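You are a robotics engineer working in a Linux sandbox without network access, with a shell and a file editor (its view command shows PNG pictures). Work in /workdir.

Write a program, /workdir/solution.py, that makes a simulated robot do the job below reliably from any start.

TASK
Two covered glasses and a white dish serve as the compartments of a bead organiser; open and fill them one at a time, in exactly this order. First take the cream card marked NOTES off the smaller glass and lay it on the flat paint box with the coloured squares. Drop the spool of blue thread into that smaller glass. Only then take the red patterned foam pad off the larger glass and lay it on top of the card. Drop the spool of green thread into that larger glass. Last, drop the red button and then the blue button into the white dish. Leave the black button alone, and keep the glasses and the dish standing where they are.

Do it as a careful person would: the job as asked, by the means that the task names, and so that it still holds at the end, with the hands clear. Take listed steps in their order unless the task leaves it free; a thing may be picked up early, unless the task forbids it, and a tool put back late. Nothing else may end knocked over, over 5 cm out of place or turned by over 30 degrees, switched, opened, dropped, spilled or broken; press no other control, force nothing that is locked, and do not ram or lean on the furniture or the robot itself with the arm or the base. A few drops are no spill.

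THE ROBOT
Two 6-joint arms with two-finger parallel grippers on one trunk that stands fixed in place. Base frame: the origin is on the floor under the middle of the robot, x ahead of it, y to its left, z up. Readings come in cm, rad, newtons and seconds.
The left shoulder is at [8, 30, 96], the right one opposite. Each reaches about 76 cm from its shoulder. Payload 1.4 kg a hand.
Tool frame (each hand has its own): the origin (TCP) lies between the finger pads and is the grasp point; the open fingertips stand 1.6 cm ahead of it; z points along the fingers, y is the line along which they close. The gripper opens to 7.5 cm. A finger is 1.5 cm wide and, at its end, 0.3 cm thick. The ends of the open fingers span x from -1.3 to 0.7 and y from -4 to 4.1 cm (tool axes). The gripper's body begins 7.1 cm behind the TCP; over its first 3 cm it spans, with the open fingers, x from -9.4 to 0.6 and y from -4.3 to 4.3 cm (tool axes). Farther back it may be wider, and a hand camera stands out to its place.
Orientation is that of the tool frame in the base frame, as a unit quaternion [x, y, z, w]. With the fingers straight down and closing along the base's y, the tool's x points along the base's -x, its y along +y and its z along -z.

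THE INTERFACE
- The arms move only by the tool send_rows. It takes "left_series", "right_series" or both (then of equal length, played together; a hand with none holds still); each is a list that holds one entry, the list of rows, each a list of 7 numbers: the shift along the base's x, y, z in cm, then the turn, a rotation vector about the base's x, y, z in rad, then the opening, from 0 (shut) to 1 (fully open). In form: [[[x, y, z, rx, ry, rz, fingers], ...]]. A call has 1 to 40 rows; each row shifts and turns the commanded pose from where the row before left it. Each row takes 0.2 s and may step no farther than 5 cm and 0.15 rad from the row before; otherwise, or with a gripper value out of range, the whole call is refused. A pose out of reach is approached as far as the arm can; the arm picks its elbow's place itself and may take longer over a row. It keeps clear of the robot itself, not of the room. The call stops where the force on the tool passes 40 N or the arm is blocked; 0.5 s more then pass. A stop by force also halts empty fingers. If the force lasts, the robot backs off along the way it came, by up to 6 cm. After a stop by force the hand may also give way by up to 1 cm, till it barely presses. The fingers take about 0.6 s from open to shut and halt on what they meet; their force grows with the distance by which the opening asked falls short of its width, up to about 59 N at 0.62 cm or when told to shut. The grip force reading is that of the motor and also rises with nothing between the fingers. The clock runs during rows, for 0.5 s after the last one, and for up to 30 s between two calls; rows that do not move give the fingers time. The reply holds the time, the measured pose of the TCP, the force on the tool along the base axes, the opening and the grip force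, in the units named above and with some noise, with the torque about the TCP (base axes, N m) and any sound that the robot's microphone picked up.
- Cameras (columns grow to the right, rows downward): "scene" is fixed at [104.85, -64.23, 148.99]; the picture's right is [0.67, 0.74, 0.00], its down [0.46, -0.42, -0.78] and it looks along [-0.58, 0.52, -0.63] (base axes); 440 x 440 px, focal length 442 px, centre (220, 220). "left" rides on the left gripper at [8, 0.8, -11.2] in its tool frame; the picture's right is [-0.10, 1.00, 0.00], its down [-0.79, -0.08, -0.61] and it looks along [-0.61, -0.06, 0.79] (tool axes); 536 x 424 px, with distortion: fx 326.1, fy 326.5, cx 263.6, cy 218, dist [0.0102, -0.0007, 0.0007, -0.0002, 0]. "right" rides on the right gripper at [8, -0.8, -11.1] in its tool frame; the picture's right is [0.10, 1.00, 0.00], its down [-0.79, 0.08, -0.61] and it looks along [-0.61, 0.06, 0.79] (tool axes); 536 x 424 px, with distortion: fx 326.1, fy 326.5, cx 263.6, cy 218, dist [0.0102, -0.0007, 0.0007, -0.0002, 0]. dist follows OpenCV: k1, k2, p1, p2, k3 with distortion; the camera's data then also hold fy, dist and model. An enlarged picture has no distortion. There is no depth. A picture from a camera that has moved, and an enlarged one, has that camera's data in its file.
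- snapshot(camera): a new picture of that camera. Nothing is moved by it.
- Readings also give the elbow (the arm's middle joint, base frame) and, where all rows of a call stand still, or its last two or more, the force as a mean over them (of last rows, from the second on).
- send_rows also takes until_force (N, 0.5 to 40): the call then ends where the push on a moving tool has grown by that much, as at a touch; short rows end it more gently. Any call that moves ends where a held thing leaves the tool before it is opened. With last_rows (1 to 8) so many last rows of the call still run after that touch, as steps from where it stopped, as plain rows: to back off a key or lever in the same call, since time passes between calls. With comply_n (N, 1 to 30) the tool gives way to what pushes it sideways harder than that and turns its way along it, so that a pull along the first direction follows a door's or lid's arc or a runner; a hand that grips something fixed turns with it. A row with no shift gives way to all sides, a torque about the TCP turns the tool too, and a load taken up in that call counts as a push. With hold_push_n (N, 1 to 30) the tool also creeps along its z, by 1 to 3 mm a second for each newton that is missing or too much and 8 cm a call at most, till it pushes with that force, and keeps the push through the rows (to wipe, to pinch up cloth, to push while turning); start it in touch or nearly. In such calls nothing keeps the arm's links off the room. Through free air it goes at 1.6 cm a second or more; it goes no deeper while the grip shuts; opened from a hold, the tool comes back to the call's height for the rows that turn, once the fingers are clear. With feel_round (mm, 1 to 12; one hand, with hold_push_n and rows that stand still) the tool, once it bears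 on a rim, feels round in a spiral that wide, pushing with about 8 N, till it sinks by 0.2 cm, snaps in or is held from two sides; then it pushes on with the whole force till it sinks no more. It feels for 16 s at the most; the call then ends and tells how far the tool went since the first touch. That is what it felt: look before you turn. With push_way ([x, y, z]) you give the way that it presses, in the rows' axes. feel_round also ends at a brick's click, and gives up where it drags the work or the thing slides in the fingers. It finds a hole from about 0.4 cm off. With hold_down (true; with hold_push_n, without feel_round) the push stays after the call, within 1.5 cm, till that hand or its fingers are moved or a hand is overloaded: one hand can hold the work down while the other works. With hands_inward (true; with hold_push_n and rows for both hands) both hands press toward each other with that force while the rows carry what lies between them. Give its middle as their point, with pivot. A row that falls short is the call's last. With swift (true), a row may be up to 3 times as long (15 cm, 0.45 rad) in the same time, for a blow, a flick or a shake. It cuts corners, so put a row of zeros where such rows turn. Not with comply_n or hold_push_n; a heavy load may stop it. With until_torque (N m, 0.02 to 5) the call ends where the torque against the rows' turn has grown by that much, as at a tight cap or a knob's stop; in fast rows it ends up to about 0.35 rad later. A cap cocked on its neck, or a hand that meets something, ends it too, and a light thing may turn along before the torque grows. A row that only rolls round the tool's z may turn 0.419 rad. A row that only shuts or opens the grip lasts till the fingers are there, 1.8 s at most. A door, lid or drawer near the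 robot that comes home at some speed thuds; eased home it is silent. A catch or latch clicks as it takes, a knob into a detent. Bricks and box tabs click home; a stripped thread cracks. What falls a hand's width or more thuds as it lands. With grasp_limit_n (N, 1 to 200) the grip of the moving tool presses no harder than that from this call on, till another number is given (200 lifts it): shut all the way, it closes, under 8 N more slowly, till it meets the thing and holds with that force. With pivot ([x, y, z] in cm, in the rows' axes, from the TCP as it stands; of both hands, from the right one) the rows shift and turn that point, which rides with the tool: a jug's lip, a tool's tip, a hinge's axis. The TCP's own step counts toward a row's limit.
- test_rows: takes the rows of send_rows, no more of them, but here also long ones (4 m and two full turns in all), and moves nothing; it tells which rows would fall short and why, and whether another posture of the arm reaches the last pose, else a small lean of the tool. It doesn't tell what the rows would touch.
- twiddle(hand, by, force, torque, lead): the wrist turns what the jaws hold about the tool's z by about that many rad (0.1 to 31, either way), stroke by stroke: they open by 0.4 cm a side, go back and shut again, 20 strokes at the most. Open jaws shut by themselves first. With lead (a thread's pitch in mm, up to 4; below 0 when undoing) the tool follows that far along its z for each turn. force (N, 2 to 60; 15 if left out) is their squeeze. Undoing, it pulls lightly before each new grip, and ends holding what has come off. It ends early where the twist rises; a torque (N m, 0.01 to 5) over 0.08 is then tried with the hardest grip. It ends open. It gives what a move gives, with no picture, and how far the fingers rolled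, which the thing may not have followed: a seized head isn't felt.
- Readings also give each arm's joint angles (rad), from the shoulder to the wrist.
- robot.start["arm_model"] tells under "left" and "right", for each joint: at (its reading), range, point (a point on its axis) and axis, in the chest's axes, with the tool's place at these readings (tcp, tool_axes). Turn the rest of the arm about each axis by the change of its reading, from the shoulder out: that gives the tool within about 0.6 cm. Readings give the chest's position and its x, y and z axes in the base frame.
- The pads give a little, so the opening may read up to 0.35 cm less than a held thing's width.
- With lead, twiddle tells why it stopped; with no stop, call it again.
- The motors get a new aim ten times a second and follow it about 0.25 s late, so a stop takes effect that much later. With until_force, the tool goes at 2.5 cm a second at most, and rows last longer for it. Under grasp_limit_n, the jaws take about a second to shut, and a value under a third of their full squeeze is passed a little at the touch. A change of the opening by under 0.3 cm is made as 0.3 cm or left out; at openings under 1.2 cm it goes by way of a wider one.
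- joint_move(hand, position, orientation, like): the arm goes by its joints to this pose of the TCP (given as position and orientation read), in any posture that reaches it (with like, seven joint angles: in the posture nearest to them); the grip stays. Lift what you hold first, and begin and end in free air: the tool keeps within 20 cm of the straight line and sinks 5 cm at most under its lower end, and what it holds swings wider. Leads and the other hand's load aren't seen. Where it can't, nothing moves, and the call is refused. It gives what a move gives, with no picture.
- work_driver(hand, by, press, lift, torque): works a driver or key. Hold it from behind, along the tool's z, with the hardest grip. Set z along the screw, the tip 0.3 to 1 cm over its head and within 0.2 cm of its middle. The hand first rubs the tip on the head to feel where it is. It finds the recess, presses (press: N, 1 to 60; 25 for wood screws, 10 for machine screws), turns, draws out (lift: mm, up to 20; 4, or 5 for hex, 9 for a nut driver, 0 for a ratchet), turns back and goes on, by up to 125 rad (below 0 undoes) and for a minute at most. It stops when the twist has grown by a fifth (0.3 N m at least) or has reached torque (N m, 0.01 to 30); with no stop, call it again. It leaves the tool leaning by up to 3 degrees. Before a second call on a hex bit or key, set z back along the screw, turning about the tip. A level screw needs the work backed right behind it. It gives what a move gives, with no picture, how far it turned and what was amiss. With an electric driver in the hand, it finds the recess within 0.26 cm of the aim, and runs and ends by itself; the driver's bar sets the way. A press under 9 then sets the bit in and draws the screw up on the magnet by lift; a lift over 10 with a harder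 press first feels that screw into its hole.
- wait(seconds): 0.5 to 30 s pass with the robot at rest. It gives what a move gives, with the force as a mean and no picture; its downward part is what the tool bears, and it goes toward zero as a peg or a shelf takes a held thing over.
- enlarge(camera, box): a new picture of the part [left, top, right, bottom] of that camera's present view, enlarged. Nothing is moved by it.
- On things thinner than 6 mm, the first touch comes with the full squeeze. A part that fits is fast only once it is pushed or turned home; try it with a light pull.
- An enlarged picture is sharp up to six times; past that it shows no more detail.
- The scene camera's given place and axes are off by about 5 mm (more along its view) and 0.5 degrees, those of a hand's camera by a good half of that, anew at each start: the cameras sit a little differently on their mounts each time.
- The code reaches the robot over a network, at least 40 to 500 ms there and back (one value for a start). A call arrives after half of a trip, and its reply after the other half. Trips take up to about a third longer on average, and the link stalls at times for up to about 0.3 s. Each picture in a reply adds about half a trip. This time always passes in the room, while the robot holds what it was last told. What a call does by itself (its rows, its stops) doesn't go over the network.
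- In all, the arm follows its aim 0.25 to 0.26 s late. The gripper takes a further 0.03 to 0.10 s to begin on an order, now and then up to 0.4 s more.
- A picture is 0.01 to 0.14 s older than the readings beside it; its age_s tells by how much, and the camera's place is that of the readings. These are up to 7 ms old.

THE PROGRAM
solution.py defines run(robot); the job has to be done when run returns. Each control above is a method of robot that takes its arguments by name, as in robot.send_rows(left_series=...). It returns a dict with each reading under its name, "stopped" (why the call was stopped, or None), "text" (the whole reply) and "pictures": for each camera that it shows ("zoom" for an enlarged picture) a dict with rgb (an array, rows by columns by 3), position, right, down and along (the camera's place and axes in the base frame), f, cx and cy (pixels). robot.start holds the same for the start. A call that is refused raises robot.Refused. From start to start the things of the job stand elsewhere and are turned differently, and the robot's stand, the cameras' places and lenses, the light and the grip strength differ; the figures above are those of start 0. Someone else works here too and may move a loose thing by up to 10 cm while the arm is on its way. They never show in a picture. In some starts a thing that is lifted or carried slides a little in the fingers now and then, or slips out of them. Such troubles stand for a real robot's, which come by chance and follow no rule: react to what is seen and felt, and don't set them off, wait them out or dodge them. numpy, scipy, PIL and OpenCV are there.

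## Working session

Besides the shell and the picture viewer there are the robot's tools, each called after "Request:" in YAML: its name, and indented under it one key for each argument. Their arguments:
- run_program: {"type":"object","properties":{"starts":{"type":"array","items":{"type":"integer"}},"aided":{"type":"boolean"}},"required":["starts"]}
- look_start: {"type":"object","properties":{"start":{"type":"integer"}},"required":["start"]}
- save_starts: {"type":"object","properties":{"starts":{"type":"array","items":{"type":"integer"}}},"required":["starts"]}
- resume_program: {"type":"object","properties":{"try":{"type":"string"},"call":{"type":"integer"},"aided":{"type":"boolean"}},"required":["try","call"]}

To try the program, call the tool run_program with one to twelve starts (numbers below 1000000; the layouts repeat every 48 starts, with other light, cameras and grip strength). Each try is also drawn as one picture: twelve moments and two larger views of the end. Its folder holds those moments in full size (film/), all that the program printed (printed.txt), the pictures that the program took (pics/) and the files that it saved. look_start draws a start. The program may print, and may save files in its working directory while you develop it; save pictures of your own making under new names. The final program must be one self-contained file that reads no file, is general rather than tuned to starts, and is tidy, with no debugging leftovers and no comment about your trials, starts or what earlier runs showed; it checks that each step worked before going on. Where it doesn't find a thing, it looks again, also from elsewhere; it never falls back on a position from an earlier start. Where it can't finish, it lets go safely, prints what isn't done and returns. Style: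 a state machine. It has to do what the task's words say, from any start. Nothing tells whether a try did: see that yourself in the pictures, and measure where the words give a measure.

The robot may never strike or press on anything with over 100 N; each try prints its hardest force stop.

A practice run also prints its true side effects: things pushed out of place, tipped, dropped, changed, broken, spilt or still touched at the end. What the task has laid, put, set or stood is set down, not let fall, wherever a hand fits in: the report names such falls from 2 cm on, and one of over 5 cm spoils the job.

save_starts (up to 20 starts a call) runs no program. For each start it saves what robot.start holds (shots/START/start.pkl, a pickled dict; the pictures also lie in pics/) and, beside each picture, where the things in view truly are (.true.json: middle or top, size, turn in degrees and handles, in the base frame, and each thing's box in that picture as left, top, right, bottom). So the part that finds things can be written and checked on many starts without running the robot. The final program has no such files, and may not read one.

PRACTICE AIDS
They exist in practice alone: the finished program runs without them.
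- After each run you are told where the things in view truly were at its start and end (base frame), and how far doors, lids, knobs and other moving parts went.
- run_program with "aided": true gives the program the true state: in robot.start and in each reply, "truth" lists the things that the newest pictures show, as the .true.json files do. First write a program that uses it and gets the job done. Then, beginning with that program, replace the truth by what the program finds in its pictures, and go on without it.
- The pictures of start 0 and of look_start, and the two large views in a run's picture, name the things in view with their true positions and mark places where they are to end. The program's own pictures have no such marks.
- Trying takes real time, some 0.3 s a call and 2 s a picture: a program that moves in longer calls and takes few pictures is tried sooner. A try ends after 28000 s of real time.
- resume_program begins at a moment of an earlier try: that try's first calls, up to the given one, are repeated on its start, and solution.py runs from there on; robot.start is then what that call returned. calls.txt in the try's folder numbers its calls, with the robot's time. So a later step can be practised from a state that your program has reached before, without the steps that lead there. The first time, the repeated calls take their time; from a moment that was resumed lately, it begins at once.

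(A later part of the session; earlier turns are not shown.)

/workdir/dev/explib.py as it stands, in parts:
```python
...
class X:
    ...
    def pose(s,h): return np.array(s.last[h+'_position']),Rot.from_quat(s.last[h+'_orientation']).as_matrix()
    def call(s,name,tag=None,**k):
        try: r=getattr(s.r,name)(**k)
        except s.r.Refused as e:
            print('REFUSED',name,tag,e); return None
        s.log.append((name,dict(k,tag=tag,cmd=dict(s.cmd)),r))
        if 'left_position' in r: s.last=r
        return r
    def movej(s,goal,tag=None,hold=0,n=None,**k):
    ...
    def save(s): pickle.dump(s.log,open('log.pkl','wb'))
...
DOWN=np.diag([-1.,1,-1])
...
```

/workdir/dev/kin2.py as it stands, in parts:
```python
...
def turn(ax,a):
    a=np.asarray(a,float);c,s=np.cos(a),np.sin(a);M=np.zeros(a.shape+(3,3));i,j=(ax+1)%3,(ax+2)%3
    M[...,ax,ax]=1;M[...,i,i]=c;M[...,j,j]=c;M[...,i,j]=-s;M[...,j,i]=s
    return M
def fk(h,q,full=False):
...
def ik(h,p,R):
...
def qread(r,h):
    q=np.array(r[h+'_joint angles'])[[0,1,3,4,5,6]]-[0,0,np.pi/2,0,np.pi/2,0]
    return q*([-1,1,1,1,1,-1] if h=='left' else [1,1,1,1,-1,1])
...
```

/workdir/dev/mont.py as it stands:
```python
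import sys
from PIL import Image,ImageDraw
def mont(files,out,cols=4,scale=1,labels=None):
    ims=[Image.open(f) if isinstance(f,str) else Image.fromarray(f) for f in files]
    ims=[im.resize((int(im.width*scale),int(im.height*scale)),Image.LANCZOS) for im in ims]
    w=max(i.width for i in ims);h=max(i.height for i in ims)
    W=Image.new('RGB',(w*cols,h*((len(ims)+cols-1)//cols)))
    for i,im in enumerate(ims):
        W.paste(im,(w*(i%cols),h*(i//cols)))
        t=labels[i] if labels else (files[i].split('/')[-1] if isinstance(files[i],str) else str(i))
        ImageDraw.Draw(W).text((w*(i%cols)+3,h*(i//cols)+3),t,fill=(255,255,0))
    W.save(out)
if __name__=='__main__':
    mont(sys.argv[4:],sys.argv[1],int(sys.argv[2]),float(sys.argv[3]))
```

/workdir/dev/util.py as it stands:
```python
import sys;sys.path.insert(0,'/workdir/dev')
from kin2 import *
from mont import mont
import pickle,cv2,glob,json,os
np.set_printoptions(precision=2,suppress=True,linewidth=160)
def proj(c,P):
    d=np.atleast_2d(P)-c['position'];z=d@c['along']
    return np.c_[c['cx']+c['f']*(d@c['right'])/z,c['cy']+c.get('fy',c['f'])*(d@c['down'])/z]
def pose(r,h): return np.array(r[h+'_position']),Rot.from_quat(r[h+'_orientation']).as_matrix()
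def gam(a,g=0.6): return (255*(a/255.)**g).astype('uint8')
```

```bash
cd /workdir && cat > dev/t3.py <<'E'
from vis0 import *
RES=pickle.load(open('/workdir/dev/poses.pkl','rb'))
def grav(h,q):
    p,R,P,A=fk(h,q,True)
    coms=[(1,1.25,(P[1]+P[2])/2),(2,.9,(P[2]+P[3])/2),(3,.46,P[3]+(P[4]-P[3])*.78+5.4*A[4]),(4,.35,P[4]),(5,.52,p+R@[-4.4,0,-9.5])]
    t=np.zeros(6)
    for k,m,c in coms:
        for j in range(k+1): t[j]+=A[j]@np.cross((c-P[j])/100,[0,0,-9.81*m])
    return t
def build(x,terms):
    h=x['h'];q=qread(x['read'],h);p,R,P,A=fk(h,q,True);c=x['pos']
    Jq=np.vstack([np.cross(A,c-P).T,A.T]);t=grav(h,q)
    B=[]
    for T in terms:
        if T=='off':B.append(Jq)
        if T=='flex':B.append((Jq*t)[:,1:5])
        if T=='play':B.append((Jq*np.tanh(t/.02))[:,1:5])
        if T=='dir':B.append(Jq*np.sign(x['cmd'][h]-q))
        if T=='mount':B.append(np.kron(np.eye(2),R))
        if T=='base':B.append(np.block([[np.eye(3),np.cross(np.eye(3),c-P[0]).T],[np.zeros((3,3)),np.eye(3)]]))
    return np.hstack(B),Jq,t,q
PRI=dict(off=[.05]*6,flex=[.02,.02,.2,.2],play=[.03]*4,dir=[.03]*6,mount=[.3]*3+[.005]*3,base=[2]*3+[.01]*3)
def y_of(x): return np.r_[x['tpos']-x['pos'],Rot.from_matrix(x['trot']@x['rot'].T).as_rotvec()]
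if __name__=='__main__':
  for terms in(['off','mount'],['off','mount','base'],['off','mount','flex'],['off','mount','flex','play'],['off','mount','flex','play','base'],['off','mount','flex','play','dir']):
    print(terms)
    for s in RES:
        for h in('left','right'):
            D=[x for x in RES[s] if x['h']==h];pr=np.concatenate([PRI[t] for t in terms]);wt=np.ones(len(D))
            for it in range(5):
                H=np.diag(1/pr**2);b=0*pr
                for x,w in zip(D,wt):
                    B=build(x,terms)[0];W=w*np.linalg.inv(2*x['C']+np.diag([.04]*3+[.001]*3)**2);H=H+B.T@W@B;b=b+B.T@W@y_of(x)
                th=np.linalg.solve(H,b)
                Rr=np.array([y_of(x)-build(x,terms)[0]@th for x in D])
                chi=np.array([r@np.linalg.inv(2*x['C']+np.diag([.04]*3+[.001]*3)**2)@r/6 for r,x in zip(Rr,D)]);wt=1/(1+chi/6)
            o=0;txt=''
            for t in terms:
                n=len(PRI[t]);v=th[o:o+n].copy();o+=n
                if t in('mount','base'): v[3:]*=57.3
                else: v*=57.3
                if t!='mount' and (t==terms[-1] or len(terms)<=4): txt+=f' {t}{np.round(v,1).tolist()}'
            print(' ',s,h[0],'chi %.1f'%np.median(chi),txt)
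E
python3 dev/t3.py
```

```text
['off', 'mount']
  0 l chi 9.8  off[0.0, -1.3, 2.3, -3.6, 0.0, -2.0]
  0 r chi 9.6  off[-0.0, 1.8, -3.8, 5.8, -0.9, -0.4]
  4 l chi 14.5  off[0.2, -1.4, 2.5, -3.2, -0.1, -1.9]
  4 r chi 10.3  off[0.5, 1.4, -2.1, 3.2, -2.5, 0.1]
  12 l chi 16.9  off[-0.8, -2.8, 4.2, -5.1, 1.4, 3.0]
  12 r chi 6.9  off[-0.7, -0.6, 0.4, -1.5, 2.2, -1.6]
  26 l chi 5.5  off[0.3, 0.7, -1.1, 1.9, -0.7, 1.0]
  26 r chi 7.7  off[-0.6, 1.2, -1.5, 1.9, 1.4, -3.3]
['off', 'mount', 'base']
  0 l chi 3.7  off[-0.0, -0.4, 0.2, -2.8, -0.3, -2.4] base[-1.3, 0.3, 0.2, 0.3, 0.3, -0.0]
  0 r chi 4.4  off[0.1, 0.1, 0.6, 3.7, -1.2, -0.2] base[1.6, 0.2, 0.4, -0.0, -0.0, 0.0]
  4 l chi 1.6  off[-0.5, 0.8, 0.3, -2.5, 0.0, -2.6] base[-1.1, 0.8, -0.7, 0.0, -1.8, -0.0]
  4 r chi 5.2  off[0.6, 0.4, 0.6, 1.9, -2.5, 0.3] base[0.9, 0.1, 0.3, -0.1, -0.3, 0.0]
  12 l chi 2.9  off[-0.3, -0.2, -0.4, -3.3, 1.1, 3.3] base[-1.7, -0.2, -0.2, 0.1, -0.1, -0.0]
  12 r chi 1.5  off[-0.8, 0.5, -0.0, -2.1, 2.6, -1.2] base[-0.8, -0.2, 0.2, -0.7, -0.6, -0.0]
  26 l chi 2.2  off[0.1, 1.2, -1.2, 2.7, -0.9, 0.9] base[0.6, 0.3, -1.1, -0.0, -1.3, 0.0]
  26 r chi 7.8  off[-0.1, 1.4, -1.3, 2.0, 1.3, -2.8] base[0.3, -0.3, -0.6, -0.0, -1.0, -0.0]
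['off', 'mount', 'flex']
  0 l chi 7.0  off[0.3, -3.1, 2.5, -3.3, -0.4, -1.8] flex[0.2, 0.0, 0.3, 2.0]
  0 r chi 10.5  off[0.1, 3.0, -3.4, 5.5, -1.1, -0.2] flex[-0.2, -0.0, 0.1, -0.7]
  4 l chi 7.2  off[0.4, -3.6, 4.6, -4.1, -0.3, -1.7] flex[0.2, -0.1, 0.1, -1.5]
  4 r chi 7.8  off[0.6, 1.8, -3.9, 3.1, -2.6, 0.2] flex[-0.0, 0.3, 0.2, -0.5]
  12 l chi 9.5  off[-0.5, -5.0, 4.8, -5.0, 1.1, 3.3] flex[0.3, -0.1, 0.3, 1.2]
  12 r chi 3.4  off[-0.5, -2.0, 0.0, -2.3, 1.9, -1.3] flex[0.2, 0.2, 0.3, -1.1]
  26 l chi 3.2  off[0.4, 0.6, -4.3, 1.4, -0.9, 1.2] flex[0.1, 0.7, 0.2, -1.6]
  26 r chi 6.7  off[-0.4, 1.4, -0.9, 0.8, 1.1, -3.1] flex[-0.1, 0.1, 0.1, -2.9]
['off', 'mount', 'flex', 'play']
  0 l chi 6.8  off[0.3, -2.3, 2.2, -4.5, -0.4, -1.8] flex[0.2, -0.1, 0.4, 1.3] play[-0.8, 0.8, 1.2, 0.1]
  0 r chi 10.4  off[0.1, 2.2, -3.2, 4.1, -1.1, -0.1] flex[-0.2, 0.1, -0.1, 0.4] play[0.8, -1.1, 1.5, -0.3]
  4 l chi 6.6  off[0.5, -2.6, 3.7, -4.2, -0.3, -1.8] flex[0.2, -0.2, 0.2, -1.8] play[-1.0, 1.3, -0.0, 0.1]
  4 r chi 7.8  off[0.6, 1.3, -3.3, 2.4, -2.6, 0.2] flex[-0.0, 0.4, 0.0, -0.2] play[0.5, -1.2, 0.8, -0.1]
  12 l chi 9.1  off[-0.5, -3.7, 4.0, -4.3, 1.1, 3.3] flex[0.3, -0.2, 0.5, 0.5] play[-1.3, 1.4, -0.8, 0.1]
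  12 r chi 3.4  off[-0.5, -1.5, 0.0, -1.7, 1.9, -1.3] flex[0.2, 0.2, 0.3, -1.2] play[-0.5, 0.0, -0.6, 0.0]
  26 l chi 3.1  off[0.5, 0.5, -2.4, 1.2, -1.0, 1.2] flex[0.0, 0.5, -0.3, -1.7] play[0.2, -0.9, 0.4, -0.0]
  26 r chi 6.2  off[-0.4, 1.0, -0.5, 0.5, 1.0, -3.1] flex[-0.0, 0.0, 0.2, -4.0] play[0.4, -0.2, 0.2, 0.2]
['off', 'mount', 'flex', 'play', 'base']
  0 l chi 3.1  base[-1.3, 0.3, 0.1, 0.1, 0.1, -0.0]
  0 r chi 2.9  base[1.8, 0.1, 1.1, 0.2, -1.0, 0.0]
  4 l chi 1.6  base[-0.9, 0.7, -0.7, -0.1, -1.7, -0.0]
  4 r chi 4.4  base[1.1, 0.1, 0.4, 0.2, -1.3, 0.0]
  12 l chi 2.2  base[-1.6, -0.2, -0.2, 0.1, -0.2, -0.0]
  12 r chi 1.3  base[-0.7, -0.0, -0.2, -0.6, -0.4, -0.0]
  26 l chi 1.7  base[0.6, 0.3, -0.5, -0.1, -1.3, 0.0]
  26 r chi 6.6  base[0.2, -0.2, -0.6, 0.1, -0.4, -0.0]
['off', 'mount', 'flex', 'play', 'dir']
  0 l chi 5.9  dir[-0.0, -0.0, -0.1, -0.1, 0.1, -0.0]
  0 r chi 5.6  dir[-0.1, 0.2, 0.2, -0.0, -0.1, -0.2]
  4 l chi 5.2  dir[-0.1, 0.0, -0.0, -0.1, 0.0, -0.3]
  4 r chi 6.5  dir[-0.1, -0.0, -0.0, -0.1, -0.0, 0.0]
  12 l chi 4.6  dir[0.1, 0.0, -0.1, -0.1, 0.1, -0.3]
  12 r chi 2.5  dir[-0.1, 0.0, 0.0, 0.1, 0.1, -0.1]
  26 l chi 3.2  dir[-0.1, 0.0, 0.1, -0.1, -0.0, -0.1]
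  26 r chi 5.0  dir[-0.0, 0.2, 0.1, 0.0, 0.1, -0.0]
```

```bash
cd /workdir && cat > dev/t4.py <<'E'
from t3 import *
def build(x,terms):
    h=x['h'];q=qread(x['read'],h);p,R,P,A=fk(h,q,True);c=x['pos']
    Jq=np.vstack([np.cross(A,c-P).T,A.T]);t=grav(h,q);Z=np.zeros((3,3))
    B=dict(off=Jq,flex=(Jq*t)[:,1:5],play=(Jq*np.tanh(t/.02))[:,1:5],dir=Jq*np.sign(x['dq']),mount=np.kron(np.eye(2),R),
      bt=np.vstack([np.eye(3),Z]),br=np.vstack([np.cross(np.eye(3),c-P[0]).T,np.eye(3)])[:,:2],l1=np.vstack([turn(2,q[0]),Z]),tt=np.vstack([R,Z]),
      len=np.vstack([np.array([(P[i+1]-P[i])/np.linalg.norm(P[i+1]-P[i]) for i in(1,2,3)]).T,Z]),
      rtcp=np.vstack([np.cross(A,c-p).T,A.T])[:,3:],gain=Jq*(q-[0,.4,0,1,0,0]),
      err=Jq*(x['cmd'][h]-q)*57.3)
    return np.hstack([B[T] for T in terms])
PRI.update(bt=[2]*3,br=[.01]*2,l1=[2]*3,tt=[2]*3,len=[.3]*3,rtcp=[.05]*3,gain=[.01]*6,err=[.01]*6,dir=[.005]*6)
for s in RES:
    L=pickle.load(open(f'/workdir/runs/005_start{s}/log.pkl','rb'));C=[k['cmd'] for n,k,r in L if n=='send_rows']
    for x in RES[s]:
        i=[j for j,c in enumerate(C) if np.allclose(c[x['h']],x['cmd'][x['h']])][0];x['dq']=C[i][x['h']]-C[i-1][x['h']]
def fit(terms,show=False):
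    out=[]
    for s in RES:
        for h in('left','right'):
            D=[x for x in RES[s] if x['h']==h];pr=np.concatenate([PRI[t] for t in terms]);wt=np.ones(len(D))
            Bs=[build(x,terms) for x in D];Ws=[np.linalg.inv(2*x['C']+np.diag([.04]*3+[.001]*3)**2) for x in D]
            for it in range(5):
                H=np.diag(1/pr**2);b=0*pr
                for x,w,B,W in zip(D,wt,Bs,Ws): H=H+w*B.T@W@B;b=b+w*B.T@W@y_of(x)
                th=np.linalg.solve(H,b)
                Rr=np.array([y_of(x)-B@th for x,B in zip(D,Bs)])
                chi=np.array([r@W@r/6 for r,W in zip(Rr,Ws)]);wt=1/(1+chi/4)
            out.append(np.median(chi))
            if show:
                o=0;txt=''
                for t in terms:
                    n=len(PRI[t]);v=th[o:o+n].copy();o+=n
                    if PRI[t][0]<.1: v*=57.3
                    if t!='mount': txt+=f' {t}{np.round(v,2 if t in("dir","err","flex") else 1).tolist()}'
                print(' ',s,h[0],txt)
    print(terms,np.round(out,1),np.mean(out).round(2))
if __name__=='__main__':
    b=['off','mount']
    for e in(['bt'],['l1'],['tt'],['rtcp'],['bt','dir'],['bt','err'],['bt','dir','br'],['bt','dir','len'],['bt','dir','flex'],['bt','dir','gain'],['bt','dir','play'],['bt','dir','l1'],['bt','dir','rtcp'],['rtcp','dir']): fit(b+e)
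    fit(b+['bt','dir'],True)
E
python3 dev/t4.py
```

```text
['off', 'mount', 'bt'] [3.4 3.9 3.9 4.6 2.6 4.1 2.7 7.2] 4.06
['off', 'mount', 'l1'] [4.9 3.7 7.1 7.  6.9 3.7 4.  8.5] 5.75
['off', 'mount', 'tt'] [10.1 10.1 16.3 10.5 16.6  6.9  5.5  8. ] 10.5
['off', 'mount', 'rtcp'] [ 9.   5.6  7.3  7.4 12.9  4.3  4.6  8.4] 7.44
['off', 'mount', 'bt', 'dir'] [2.7 3.4 4.1 3.1 2.1 1.4 1.7 7.7] 3.27
['off', 'mount', 'bt', 'err'] [2.3 2.1 4.3 5.2 2.  1.6 2.1 7.7] 3.41
['off', 'mount', 'bt', 'dir', 'br'] [2.2 2.7 1.  3.  2.  1.  0.9 5.6] 2.3
['off', 'mount', 'bt', 'dir', 'len'] [2.  3.3 3.9 3.3 1.8 1.6 1.6 7.7] 3.16
['off', 'mount', 'bt', 'dir', 'flex'] [2.2 2.6 1.3 2.8 1.7 1.2 1.4 5.5] 2.34
['off', 'mount', 'bt', 'dir', 'gain'] [1.9 2.2 1.2 2.9 1.8 0.6 1.6 4.6] 2.09
['off', 'mount', 'bt', 'dir', 'play'] [2.5 3.  4.1 3.  1.8 1.3 2.1 5.8] 2.93
['off', 'mount', 'bt', 'dir', 'l1'] [2.5 3.  3.8 3.  1.9 1.2 1.6 6.4] 2.91
['off', 'mount', 'bt', 'dir', 'rtcp'] [2.7 2.3 3.6 2.8 2.  1.3 1.7 6.8] 2.9
['off', 'mount', 'rtcp', 'dir'] [4.8 5.  5.4 5.3 7.8 2.4 3.5 7.3] 5.19
  0 l  off[0.1, 0.1, -0.7, -2.2, -0.2, -2.1] bt[-1.3, 0.2, -0.2] dir[-0.17, -0.05, -0.04, -0.08, -0.03, -0.02]
  0 r  off[0.1, -0.4, 1.7, 3.0, -1.1, -0.3] bt[1.8, 0.2, 0.6] dir[-0.08, 0.18, -0.11, -0.08, -0.05, -0.08]
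  4 l  off[-0.2, -0.2, 0.3, -2.8, -0.2, -2.4] bt[-1.3, 0.7, 0.1] dir[-0.12, -0.04, -0.01, -0.01, 0.06, -0.06]
  4 r  off[0.6, 0.4, 0.5, 1.8, -2.5, 0.1] bt[0.9, 0.2, 0.3] dir[-0.18, -0.06, 0.01, 0.01, -0.08, -0.01]
  12 l  off[-0.3, -0.1, -0.8, -2.9, 1.1, 3.4] bt[-1.7, -0.3, -0.3] dir[-0.11, 0.08, 0.05, 0.03, 0.02, -0.15]
  12 r  off[-1.2, 0.7, -1.4, -1.1, 2.3, -2.0] bt[-1.1, 0.2, -0.0] dir[-0.12, -0.03, -0.03, -0.12, 0.13, 0.02]
  26 l  off[-0.0, -0.1, -1.1, 2.6, -0.7, 0.7] bt[0.6, 0.4, -0.8] dir[-0.17, 0.02, 0.04, -0.03, -0.0, -0.23]
  26 r  off[-0.2, 1.0, -1.8, 2.3, 1.5, -3.0] bt[0.2, -0.2, -0.4] dir[-0.11, 0.14, 0.03, 0.01, 0.15, -0.05]
['off', 'mount', 'bt', 'dir'] [2.7 3.4 4.1 3.1 2.1 1.4 1.7 7.7] 3.27
```

```bash
cd /workdir && python3 - <<'E'
import sys;sys.path.insert(0,'dev')
from t4 import *
fit(['off','mount','bt','dir','flex','gain'],True)
for s in RES:
    L=pickle.load(open(f'/workdir/runs/005_start{s}/log.pkl','rb'));C=[(k['cmd'],r) for n,k,r in L if n=='send_rows']
    for h in('left','right'):
        E=np.array([qread(r,h)-c[h] for c,r in C[1:]])*57.3;D=np.array([C[i][0][h]-C[i-1][0][h] for i in range(1,len(C))])*57.3;T=np.array([grav(h,c[h]) for c,r in C[1:]])
        out=[]
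        for j in range(6):
            k=abs(D[:,j])>4;A=np.c_[np.sign(D[k,j]),T[k,j] if j in(1,2,3,4) else np.ones(k.sum())];th=np.linalg.lstsq(A,E[k,j],rcond=None)[0];out.append(f'{th[0]:5.2f} {th[1]:5.2f} ({np.std(E[k,j]-A@th):.2f})')
        print(s,h[0],' | '.join(out))
print(T.mean(0),T.std(0))
E
```

```text
  0 l  off[0.0, -0.4, -0.9, -2.7, -0.1, -2.3] bt[-1.2, 0.2, -0.0] dir[-0.17, -0.02, -0.01, -0.06, -0.02, 0.04] flex[0.04, 0.13, 0.52, 0.93] gain[0.2, 0.2, 0.2, 0.3, 0.1, -0.1]
  0 r  off[0.1, -1.0, 3.5, 0.9, -1.0, -0.3] bt[1.8, 0.1, 1.4] dir[-0.11, 0.18, -0.14, -0.02, -0.02, -0.1] flex[0.1, -0.06, 1.37, 0.09] gain[0.2, 0.1, 0.5, 0.8, -0.2, 0.1]
  4 l  off[-0.5, -0.8, -1.3, -1.1, 0.2, -2.5] bt[-1.1, 0.6, -0.8] dir[-0.08, -0.12, -0.0, -0.06, 0.0, -0.21] flex[0.07, 0.12, -1.07, -0.38] gain[0.1, -0.0, 0.2, -0.3, 0.7, -0.0]
  4 r  off[0.6, -0.0, 2.0, 1.9, -2.5, 0.1] bt[0.9, 0.2, 0.0] dir[-0.16, -0.06, 0.0, -0.01, -0.08, 0.0] flex[0.07, -0.4, 0.68, 0.19] gain[-0.1, 0.1, 0.4, 0.2, 0.1, -0.1]
  12 l  off[-0.3, -0.6, -2.2, -3.4, 1.2, 3.4] bt[-1.6, -0.3, -0.1] dir[-0.1, 0.01, 0.02, 0.03, 0.04, -0.14] flex[0.06, 0.4, 0.16, 0.67] gain[0.1, 0.2, 0.3, 0.7, 0.1, -0.1]
  12 r  off[-0.8, -1.0, -0.4, -1.6, 1.7, -1.6] bt[-0.7, 0.1, -0.2] dir[-0.15, -0.15, -0.08, -0.04, 0.02, 0.01] flex[0.14, -0.07, 0.65, -2.17] gain[0.6, 0.2, 0.3, 0.1, 0.1, 0.0]
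  26 l  off[0.1, -0.8, 0.1, 0.7, -0.9, 0.8] bt[0.7, 0.4, -0.5] dir[-0.14, -0.05, 0.01, -0.07, -0.01, -0.12] flex[0.1, 0.11, 0.55, -3.63] gain[0.0, -0.1, -0.2, 0.5, -0.6, -0.1]
  26 r  off[-0.2, 1.9, -4.0, 4.1, 1.3, -3.0] bt[-0.2, -0.2, -1.1] dir[-0.03, 0.13, 0.0, -0.11, 0.03, -0.01] flex[-0.05, 0.03, -1.16, -2.32] gain[-0.5, -0.3, 0.3, -0.9, -0.1, -0.1]
['off', 'mount', 'bt', 'dir', 'flex', 'gain'] [1.9 2.4 1.  2.6 1.6 0.7 1.7 4.6] 2.06
0 l -0.28  0.09 (0.13) | -0.45  0.02 (0.33) | -0.36  0.04 (0.35) | -0.30 -0.28 (0.30) | -0.45  0.45 (0.14) | -0.31  0.20 (0.24)
0 r -0.20  0.03 (0.14) | -0.44 -0.01 (0.20) | -0.33  0.03 (0.29) | -0.39  0.17 (0.34) | -0.42  0.31 (0.16) | -0.41 -0.01 (0.25)
4 l -0.20  0.02 (0.15) | -0.51  0.00 (0.21) | -0.44  0.04 (0.32) | -0.23 -0.29 (0.35) | -0.39  0.33 (0.16) | -0.23 -0.18 (0.24)
4 r -0.20  0.03 (0.18) | -0.38 -0.02 (0.24) | -0.25  0.02 (0.36) | -0.35  0.07 (0.33) | -0.45  0.57 (0.14) | -0.24 -0.05 (0.25)
12 l -0.27  0.06 (0.13) | -0.52  0.01 (0.19) | -0.40 -0.02 (0.25) | -0.31  0.03 (0.28) | -0.44  0.36 (0.20) | -0.37  0.03 (0.33)
12 r -0.26  0.11 (0.13) | -0.49  0.01 (0.26) | -0.43  0.01 (0.50) | -0.16 -0.02 (0.54) | -0.45  0.33 (0.20) | -0.35  0.12 (0.31)
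26 l -0.16 -0.16 (0.15) | -0.47 -0.02 (0.24) | -0.42  0.00 (0.22) | -0.28  0.43 (0.35) | -0.38  0.76 (0.13) | -0.32 -0.15 (0.28)
26 r -0.26  0.19 (0.13) | -0.46  0.01 (0.21) | -0.36  0.01 (0.23) | -0.27  0.07 (0.31) | -0.38  0.69 (0.21) | -0.38  0.10 (0.26)
[ 0.    4.67  4.94  0.59 -0.14  0.  ] [0.   1.3  0.26 0.25 0.15 0.  ]
```

```bash
cd /workdir
cat > dev/e3.py <<'E'
def run(robot):
    x=X(robot);rng=np.random.default_rng(1)
    goal={}
    for h in('left','right'):
        p,R=x.pose(h);goal[h]=ik(h,p+[0,0,10],R)
    x.movej(goal,'up')
    x.movej({'left':ik('left',np.array([44.,50,98]),DOWN@turn(2,-1.2)),'right':ik('right',np.array([44.,-42,98]),DOWN@turn(2,1.2))},'over')
    for g in (1,.7,.4,.2,0):
        x.g={'left':g,'right':g};x.movej(dict(x.cmd),f'g{g}',hold=3)
        for h in x.g:
            x.call('snapshot',f'g{g}',camera=h)
            if g in(1,.4): x.call('enlarge',f'g{g}',camera=h,box=[140,130,400,336])
    q0=dict(x.cmd)
    for a in list(np.arange(0,1.6,.15))+list(np.arange(1.35,-1.6,-.15))+list(np.arange(-1.35,.1,.15)):
        x.movej({h:q0[h]+np.radians(a)*np.array([1,1,-1,1,1,1]) for h in q0},'step')
        print('%.2f'%a,x.last['t'],*[np.round(np.degrees(qread(x.last,h)-q0[h])*[1,1,-1,1,1,1],2) for h in q0],x.last['left_ft_force'])
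    LAG=np.radians([.23,.47,.38,.3,.42,.33])
    for it in range(6):
        tg={h:q0[h]+rng.uniform(-.04,.04,6) for h in q0}
        for k in range(4):
            goal={}
            for h in tg:
                e=tg[h]-qread(x.last,h);goal[h]=tg[h]+LAG*np.clip(e/.002,-1,1)
            x.movej(goal,'settle',n=3 if k==0 else 1)
            print(k,*[(np.round(np.degrees(qread(x.last,h)-tg[h]),1).tolist(),np.round(x.pose(h)[0]-fk(h,tg[h])[0],2).tolist()) for h in tg])
    x.save()
E
cat dev/kin2.py dev/explib.py dev/e3.py > solution.py
```

```text
(no output)
```

Request:
run_program:
  starts: [1]

```text
start 1: the program ran to its end; ended at 93 s after 86 calls; force stops 0; side effects: none; picture: runs/006_start1/film.png
truly, at the start (base frame, cm): chipboard journal card middle [42.8, 19.5, 88.1], turned 155.0 degrees; paint box middle [52.6, 2.3, 80.8], turned -168.0 degrees; thread spool middle [60.1, 18.3, 82.1], turned -93.0 degrees; glass of colour wash middle [42.8, 19.5, 84.0], turned 65.0 degrees; damask foam stamp middle [45.5, -18.7, 89.6], turned 105.0 degrees; thread spool middle [41.2, -28.6, 82.1], turned 82.0 degrees; rinse glass middle [45.5, -18.7, 84.6], turned 105.0 degrees; button middle [54.1, -41.6, 80.2], turned -25.0 degrees; glue dish middle [58.9, -30.0, 81.5], turned 162.0 degrees; button middle [47.5, -10.7, 80.2], turned 73.0 degrees; button middle [59.0, 38.8, 80.2], turned -90.0 degrees; sienna brayer middle [77.5, -9.0, 81.3], turned -89.0 degrees; bottom tea-dyed page middle [81.0, -33.5, 80.0], its own corners [[66.7, -23.2, 80.0], [67.4, -44.8, 80.1], [95.3, -43.8, 80.0], [94.6, -22.2, 80.0]], 100% lying open; spare black brayer middle [76.8, -54.0, 81.3], turned -87.0 degrees; middle tea-dyed page middle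 [81.3, -33.9, 80.1], its own corners [[67.4, -23.0, 80.0], [67.3, -44.6, 80.1], [95.2, -44.8, 80.0], [95.3, -23.2, 80.1]], 100% lying open; top tea-dyed page middle [81.6, -34.3, 80.1], its own corners [[68.2, -22.8, 80.1], [67.1, -44.4, 80.1], [95.0, -45.8, 80.1], [96.1, -24.2, 80.1]], 100% lying open
truly, at the end (base frame, cm): chipboard journal card middle [42.8, 19.5, 88.1], turned 155.0 degrees; paint box middle [52.6, 2.3, 80.8], turned -168.0 degrees; thread spool middle [60.1, 18.3, 82.1], turned -93.0 degrees; glass of colour wash middle [42.8, 19.5, 84.0], turned 65.0 degrees; damask foam stamp middle [45.5, -18.7, 89.6], turned 105.0 degrees; thread spool middle [41.2, -28.6, 82.1], turned 82.0 degrees; rinse glass middle [45.5, -18.7, 84.6], turned 105.0 degrees; button middle [54.1, -41.6, 80.2], turned -25.0 degrees; glue dish middle [58.9, -30.0, 81.5], turned 162.0 degrees; button middle [47.5, -10.7, 80.2], turned 73.0 degrees; button middle [59.0, 38.8, 80.2], turned -90.0 degrees; spare black brayer middle [76.8, -54.0, 81.3], turned -87.0 degrees; bottom tea-dyed page middle [81.0, -33.5, 80.0], its own corners [[66.7, -23.2, 80.0], [67.4, -44.8, 80.1], [95.3, -43.8, 80.0], [94.6, -22.2, 80.0]], 100% lying open; middle tea-dyed page middle [81.3, -33.9, 80.1], its own corners [[67.4, -23.0, 80.0], [67.3, -44.6, 80.1], [95.2, -44.8, 80.0], [95.3, -23.2, 80.1]], 100% lying open; top tea-dyed page middle [81.6, -34.3, 80.1], its own corners [[68.2, -22.8, 80.1], [67.1, -44.4, 80.1], [95.0, -45.8, 80.1], [96.1, -24.2, 80.1]], 100% lying open
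 -6.5, 10.2, -3.3, -0.2, -26.3], [-1.97, 7.28, 0.06])
2 ([-20.5, -21.0, 34.8, -14.4, -0.0, 25.1], [-1.37, -14.05, 1.0]) ([12.1, -6.5, 10.2, -3.3, -0.2, -26.3], [-1.98, 7.28, 0.05])
3 ([-20.5, -21.0, 34.8, -14.4, -0.0, 25.1], [-1.37, -14.05, 1.0]) ([12.1, -6.5, 10.2, -3.3, -0.2, -26.3], [-1.98, 7.28, 0.05])
0 ([-20.7, -21.9, 37.5, -15.4, 0.2, 24.8], [-1.18, -14.27, 0.5]) ([12.0, -6.0, 10.1, -3.6, -0.0, -25.7], [-2.02, 7.09, -0.26])
1 ([-20.8, -22.0, 37.5, -15.6, -0.0, 24.8], [-1.08, -14.39, 0.53]) ([12.0, -6.1, 9.6, -3.2, -0.0, -25.7], [-2.04, 7.07, -0.01])
2 ([-20.7, -22.0, 37.7, -15.6, 0.1, 24.8], [-1.13, -14.32, 0.47]) ([12.0, -6.0, 9.6, -3.2, -0.0, -25.7], [-2.04, 7.07, -0.01])
3 ([-20.7, -22.2, 37.7, -15.8, -0.2, 24.8], [-1.08, -14.35, 0.49]) ([12.0, -6.0, 9.6, -3.2, -0.0, -25.7], [-2.04, 7.07, -0.01])
0 ([-20.8, -19.5, 32.2, -12.5, 0.9, 24.8], [-1.3, -14.0, 1.07]) ([11.9, -6.7, 9.0, -2.5, -0.1, -25.5], [-2.1, 7.0, 0.62])
1 ([-20.8, -19.5, 32.5, -13.0, 0.5, 24.8], [-1.18, -14.14, 0.96]) ([12.0, -6.7, 9.2, -2.8, 0.2, -25.6], [-2.02, 7.16, 0.57])
2 ([-20.8, -19.5, 32.5, -13.0, 0.6, 24.8], [-1.18, -14.14, 0.95]) ([12.0, -6.7, 9.3, -2.8, -0.1, -25.7], [-2.1, 7.11, 0.49])
3 ([-20.8, -19.5, 32.5, -13.0, 0.6, 24.8], [-1.18, -14.14, 0.95]) ([12.0, -6.7, 9.3, -2.8, 0.3, -25.7], [-2.06, 7.19, 0.55])
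0 ([-21.1, -20.9, 34.2, -15.2, -1.2, 24.8], [-1.08, -14.33, 1.08]) ([12.4, -6.4, 10.3, -3.7, 0.2, -25.3], [-1.83, 7.29, -0.1])
1 ([-21.1, -20.8, 34.4, -15.2, -0.9, 24.9], [-1.2, -14.2, 0.96]) ([12.4, -6.6, 10.5, -3.5, -0.1, -25.3], [-2.06, 7.17, -0.08])
2 ([-21.1, -20.8, 34.4, -15.2, -0.9, 24.9], [-1.2, -14.2, 0.97]) ([12.4, -6.6, 10.5, -3.7, 0.2, -25.3], [-1.96, 7.28, -0.05])
3 ([-21.1, -20.8, 34.4, -15.2, -0.9, 24.9], [-1.2, -14.21, 0.97]) ([12.3, -6.6, 10.4, -3.2, -0.1, -25.4], [-2.15, 7.16, -0.03])
!! settle None ['left hand out of reach, approached as far as the arm can: row 1 (row 1: joint 4 at its end (1 is at the shoulder); short by 1.0 cm and 0.035 rad)']
0 ([-21.7, -17.0, 34.6, -14.9, -3.8, 27.3], [-0.77, -15.26, -1.54]) ([12.1, -9.0, 10.7, -3.8, 2.5, -25.6], [-1.73, 7.75, 1.58])
1 ([-21.7, -17.0, 34.6, -14.9, -3.8, 27.3], [-0.77, -15.26, -1.54]) ([12.1, -9.1, 10.7, -3.8, 2.6, -25.6], [-1.74, 7.75, 1.58])
2 ([-21.7, -17.0, 34.6, -14.9, -3.8, 27.3], [-0.77, -15.26, -1.54]) ([12.1, -9.1, 10.7, -3.8, 2.6, -25.6], [-1.74, 7.75, 1.58])
3 ([-21.7, -17.0, 34.6, -14.9, -3.8, 27.3], [-0.77, -15.26, -1.54]) ([12.1, -9.1, 10.7, -3.8, 2.6, -25.6], [-1.74, 7.75, 1.58])
```

```bash
cd /workdir && head -3 runs/006_start1/printed.txt | cut -c1-400; python3 - <<'E'
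import re
s=open('dev/e3.py').read()
s=s.replace("""{'left':ik('left',np.array([44.,50,98]),DOWN@turn(2,-1.2)),'right':ik('right',np.array([44.,-42,98]),DOWN@turn(2,1.2))}""","""{'left':np.array([.25,.5,-.25,1.1,0,-1.3]),'right':np.array([-.15,.5,-.25,1.1,0,1.4])}""")
s=s.replace("print('%.2f'%a,x.last['t'],*[np.round(np.degrees(qread(x.last,h)-q0[h])*[1,1,-1,1,1,1],2) for h in q0],x.last['left_ft_force'])","pass")
s=s.replace("    x.save()","    x.save();print('\\n'*3000)")
open('dev/e3.py','w').write(s)
import sys;sys.path.insert(0,'dev')
from util import *
print(fk('left',[.25,.5,-.25,1.1,0,-1.3]),fk('right',[-.15,.5,-.25,1.1,0,1.4]))
E
cat dev/kin2.py dev/explib.py dev/e3.py > solution.py
```

```text
!! over None ['left hand out of reach, approached as far as the arm can: row 4 (row 4: joint 4 at its end (1 is at the shoulder); short by 2.4 cm and 0.14 rad)']
0.00 20.6 [-21.53 -21.12 -34.55 -13.92   0.41  25.11] [ 12.45  -7.48 -10.5   -3.4   -0.3  -26.34] [2.4, 0.2, 1.2]
0.15 21.7 [-21.53 -21.12 -34.95 -14.03   0.41  25.11] [ 12.45  -7.37 -10.5   -3.29  -0.13 -26.23] [4.4, 0.4, 2.2]
(array([49.68, 36.78, 95.22]), array([[-0.01, -0.98,  0.21],
       [-1.  ,  0.03,  0.05],
       [-0.06, -0.21, -0.98]])) (array([ 50.56, -32.35,  95.31]), array([[-0.02,  0.98,  0.22],
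       [ 1.  ,  0.02, -0.03],
       [-0.04,  0.22, -0.98]]))
```

Request:
run_program:
  starts: [1]
  aided: true

```text
start 1: the program ran to its end; ended at 95 s after 86 calls; force stops 0; side effects: none; picture: runs/007_start1/film.png
truly, at the start (base frame, cm): chipboard journal card middle [42.8, 19.5, 88.1], turned 155.0 degrees; paint box middle [52.6, 2.3, 80.8], turned -168.0 degrees; thread spool middle [60.1, 18.3, 82.1], turned -93.0 degrees; glass of colour wash middle [42.8, 19.5, 84.0], turned 65.0 degrees; damask foam stamp middle [45.5, -18.7, 89.6], turned 105.0 degrees; thread spool middle [41.2, -28.6, 82.1], turned 82.0 degrees; rinse glass middle [45.5, -18.7, 84.6], turned 105.0 degrees; button middle [54.1, -41.6, 80.2], turned -25.0 degrees; glue dish middle [58.9, -30.0, 81.5], turned 162.0 degrees; button middle [47.5, -10.7, 80.2], turned 73.0 degrees; button middle [59.0, 38.8, 80.2], turned -90.0 degrees; sienna brayer middle [77.5, -9.0, 81.3], turned -89.0 degrees; bottom tea-dyed page middle [81.0, -33.5, 80.0], its own corners [[66.7, -23.2, 80.0], [67.4, -44.8, 80.1], [95.3, -43.8, 80.0], [94.6, -22.2, 80.0]], 100% lying open; spare black brayer middle [76.8, -54.0, 81.3], turned -87.0 degrees; middle tea-dyed page middle [81.3, -33.9, 80.1], its own corners [[67.4, -23.0, 80.0], [67.3, -44.6, 80.1], [95.2, -44.8, 80.0], [95.3, -23.2, 80.1]], 100% lying open; top tea-dyed page middle [81.6, -34.3, 80.1], its own corners [[68.2, -22.8, 80.1], [67.1, -44.4, 80.1], [95.0, -45.8, 80.1], [96.1, -24.2, 80.1]], 100% lying open
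truly, at the end (base frame, cm): chipboard journal card middle [42.8, 19.5, 88.1], turned 155.0 degrees; paint box middle [52.6, 2.3, 80.8], turned -168.0 degrees; thread spool middle [60.1, 18.3, 82.1], turned -93.0 degrees; damask foam stamp middle [45.5, -18.7, 89.6], turned 105.0 degrees; thread spool middle [41.2, -28.6, 82.1], turned 82.0 degrees; rinse glass middle [45.5, -18.7, 84.6], turned 105.0 degrees; button middle [54.1, -41.6, 80.2], turned -25.0 degrees; glue dish middle [58.9, -30.0, 81.5], turned 162.0 degrees; button middle [47.5, -10.7, 80.2], turned 73.0 degrees; button middle [59.0, 38.8, 80.2], turned -90.0 degrees; spare black brayer middle [76.8, -54.0, 81.3], turned -87.0 degrees; bottom tea-dyed page middle [81.0, -33.5, 80.0], its own corners [[66.7, -23.2, 80.0], [67.4, -44.8, 80.1], [95.3, -43.8, 80.0], [94.6, -22.2, 80.0]], 100% lying open; middle tea-dyed page middle [81.3, -33.9, 80.1], its own corners [[67.4, -23.0, 80.0], [67.3, -44.6, 80.1], [95.2, -44.8, 80.0], [95.3, -23.2, 80.1]], 100% lying open; top tea-dyed page middle [81.6, -34.3, 80.1], its own corners [[68.2, -22.8, 80.1], [67.1, -44.4, 80.1], [95.0, -45.8, 80.1], [96.1, -24.2, 80.1]], 100% lying open; sienna brayer middle [77.5, -9.0, 81.3], turned -89.0 degrees; pebble stencil middle [85.7, 41.2, 80.1], its own corners [[79.7, 61.9, 80.0], [65.1, 35.2, 80.2], [91.8, 20.6, 80.7], [106.4, 47.3, 80.0]], 100% lying open
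```

```bash
cd /workdir && head -16 runs/007_start1/printed.txt | cut -c1-400; python3 - <<'E'
import sys;sys.path.insert(0,'dev')
from util import *
L=pickle.load(open('runs/007_start1/log.pkl','rb'))
S=[(k['cmd'],r) for n,k,r in L if k.get('tag')=='step']
im=np.full((600,1800,3),255,'u1')
for i,h in enumerate(('left','right')):
    c=np.degrees([c[h]-S[0][0][h] for c,r in S]);q=np.degrees([qread(r,h)-S[0][0][h] for c,r in S])
    for j in range(6):
        o=np.array([150+300*j,150+300*i])
        for g in np.arange(-1.5,1.6,.5):
            cv2.line(im,(o+[g*90,-140]).astype(int),(o+[g*90,140]).astype(int),(220,220,220));cv2.line(im,(o+[-140,g*90]).astype(int),(o+[140,g*90]).astype(int),(220,220,220))
        cv2.line(im,o+[-140,140],o+[140,-140],(0,200,0))
        P=(o+np.c_[c[:,j],-q[:,j]]*90).astype('i4');cv2.polylines(im,[P],False,(200,0,0),1,cv2.LINE_AA)
        for p in P: cv2.circle(im,p,2,(0,0,200),-1)
cv2.imwrite('pics/a.png',im)
mont([gam(list(r['pictures'].values())[0]['rgb']) for n,k,r in L if n in('snapshot','enlarge') and k['camera']=='right'][:6],'pics/b.png',3)
E
```

```text
0 ([0.0, -0.3, 0.3, -0.2, -0.3, 0.0], [0.04, -0.1, 0.17]) ([0.1, -0.0, -0.1, -0.1, 0.3, 0.1], [0.04, 0.08, 0.11])
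1 ([0.1, -0.1, 0.3, -0.2, -0.0, 0.0], [-0.01, 0.04, 0.0]) ([-0.2, -0.0, 0.0, 0.3, -0.1, -0.2], [-0.15, -0.12, -0.03])
2 ([-0.2, 0.1, -0.4, 0.2, 0.2, 0.0], [0.06, -0.07, 0.06]) ([0.2, -0.0, 0.1, -0.1, 0.0, 0.2], [0.03, 0.13, -0.03])
3 ([0.0, -0.0, 0.3, -0.4, -0.2, 0.0], [0.05, -0.01, -0.07]) ([-0.1, -0.0, 0.1, -0.1, 0.0, -0.1], [-0.02, -0.11, -0.04])
0 ([-0.0, 0.3, 0.1, -0.1, -0.2, -0.2], [0.04, -0.08, -0.28]) ([-0.1, 0.2, 0.3, -0.0, -0.1, 0.2], [-0.1, -0.03, -0.34])
1 ([0.2, 0.2, 0.1, 0.1, 0.1, 0.2], [-0.12, 0.08, -0.2]) ([0.0, 0.2, 0.2, -0.0, -0.1, -0.1], [-0.03, 0.07, -0.28])
2 ([-0.0, 0.1, 0.1, -0.2, -0.0, -0.1], [0.06, -0.01, -0.12]) ([0.0, 0.2, 0.1, -0.0, -0.1, 0.2], [-0.0, -0.04, -0.2])
3 ([0.0, 0.1, 0.1, -0.0, -0.0, -0.1], [-0.01, 0.04, -0.1]) ([-0.1, 0.2, 0.1, -0.0, 0.3, -0.1], [-0.01, 0.03, -0.17])
0 ([0.1, 0.3, -0.1, 0.2, 0.1, 0.3], [-0.08, 0.09, -0.25]) ([0.0, 0.3, 0.2, -0.1, 0.2, -0.1], [-0.05, 0.07, -0.32])
1 ([-0.1, 0.2, 0.1, -0.2, -0.0, -0.3], [0.07, -0.04, -0.15]) ([-0.1, 0.2, -0.2, 0.1, -0.3, -0.0], [-0.0, -0.15, -0.13])
2 ([0.1, 0.1, 0.2, -0.0, -0.2, 0.1], [-0.09, -0.01, -0.19]) ([0.1, 0.1, 0.2, -0.0, 0.1, 0.1], [-0.08, 0.14, -0.18])
3 ([-0.1, 0.1, 0.1, -0.0, -0.0, -0.1], [-0.0, -0.06, -0.13]) ([-0.1, 0.1, -0.0, 0.1, -0.3, -0.0], [-0.05, -0.15, -0.08])
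0 ([-0.0, 0.2, 0.1, -0.3, -0.1, 0.0], [0.07, 0.03, -0.17]) ([0.1, -0.3, 0.6, -0.4, -0.2, -0.2], [-0.09, -0.01, -0.09])
1 ([0.2, -0.1, 0.1, -0.1, -0.1, 0.0], [0.01, 0.08, 0.02]) ([-0.3, -0.0, 0.3, 0.0, 0.1, 0.2], [-0.11, -0.12, -0.12])
2 ([-0.0, -0.1, 0.1, -0.1, 0.3, -0.0], [-0.02, 0.05, -0.03]) ([0.1, 0.1, -0.1, 0.1, -0.3, 0.1], [-0.01, 0.02, -0.04])
3 ([0.1, 0.0, -0.2, 0.4, -0.1, -0.0], [-0.06, -0.03, 0.07]) ([-0.1, 0.1, 0.1, -0.3, 0.2, -0.1], [0.08, -0.05, -0.05])
```

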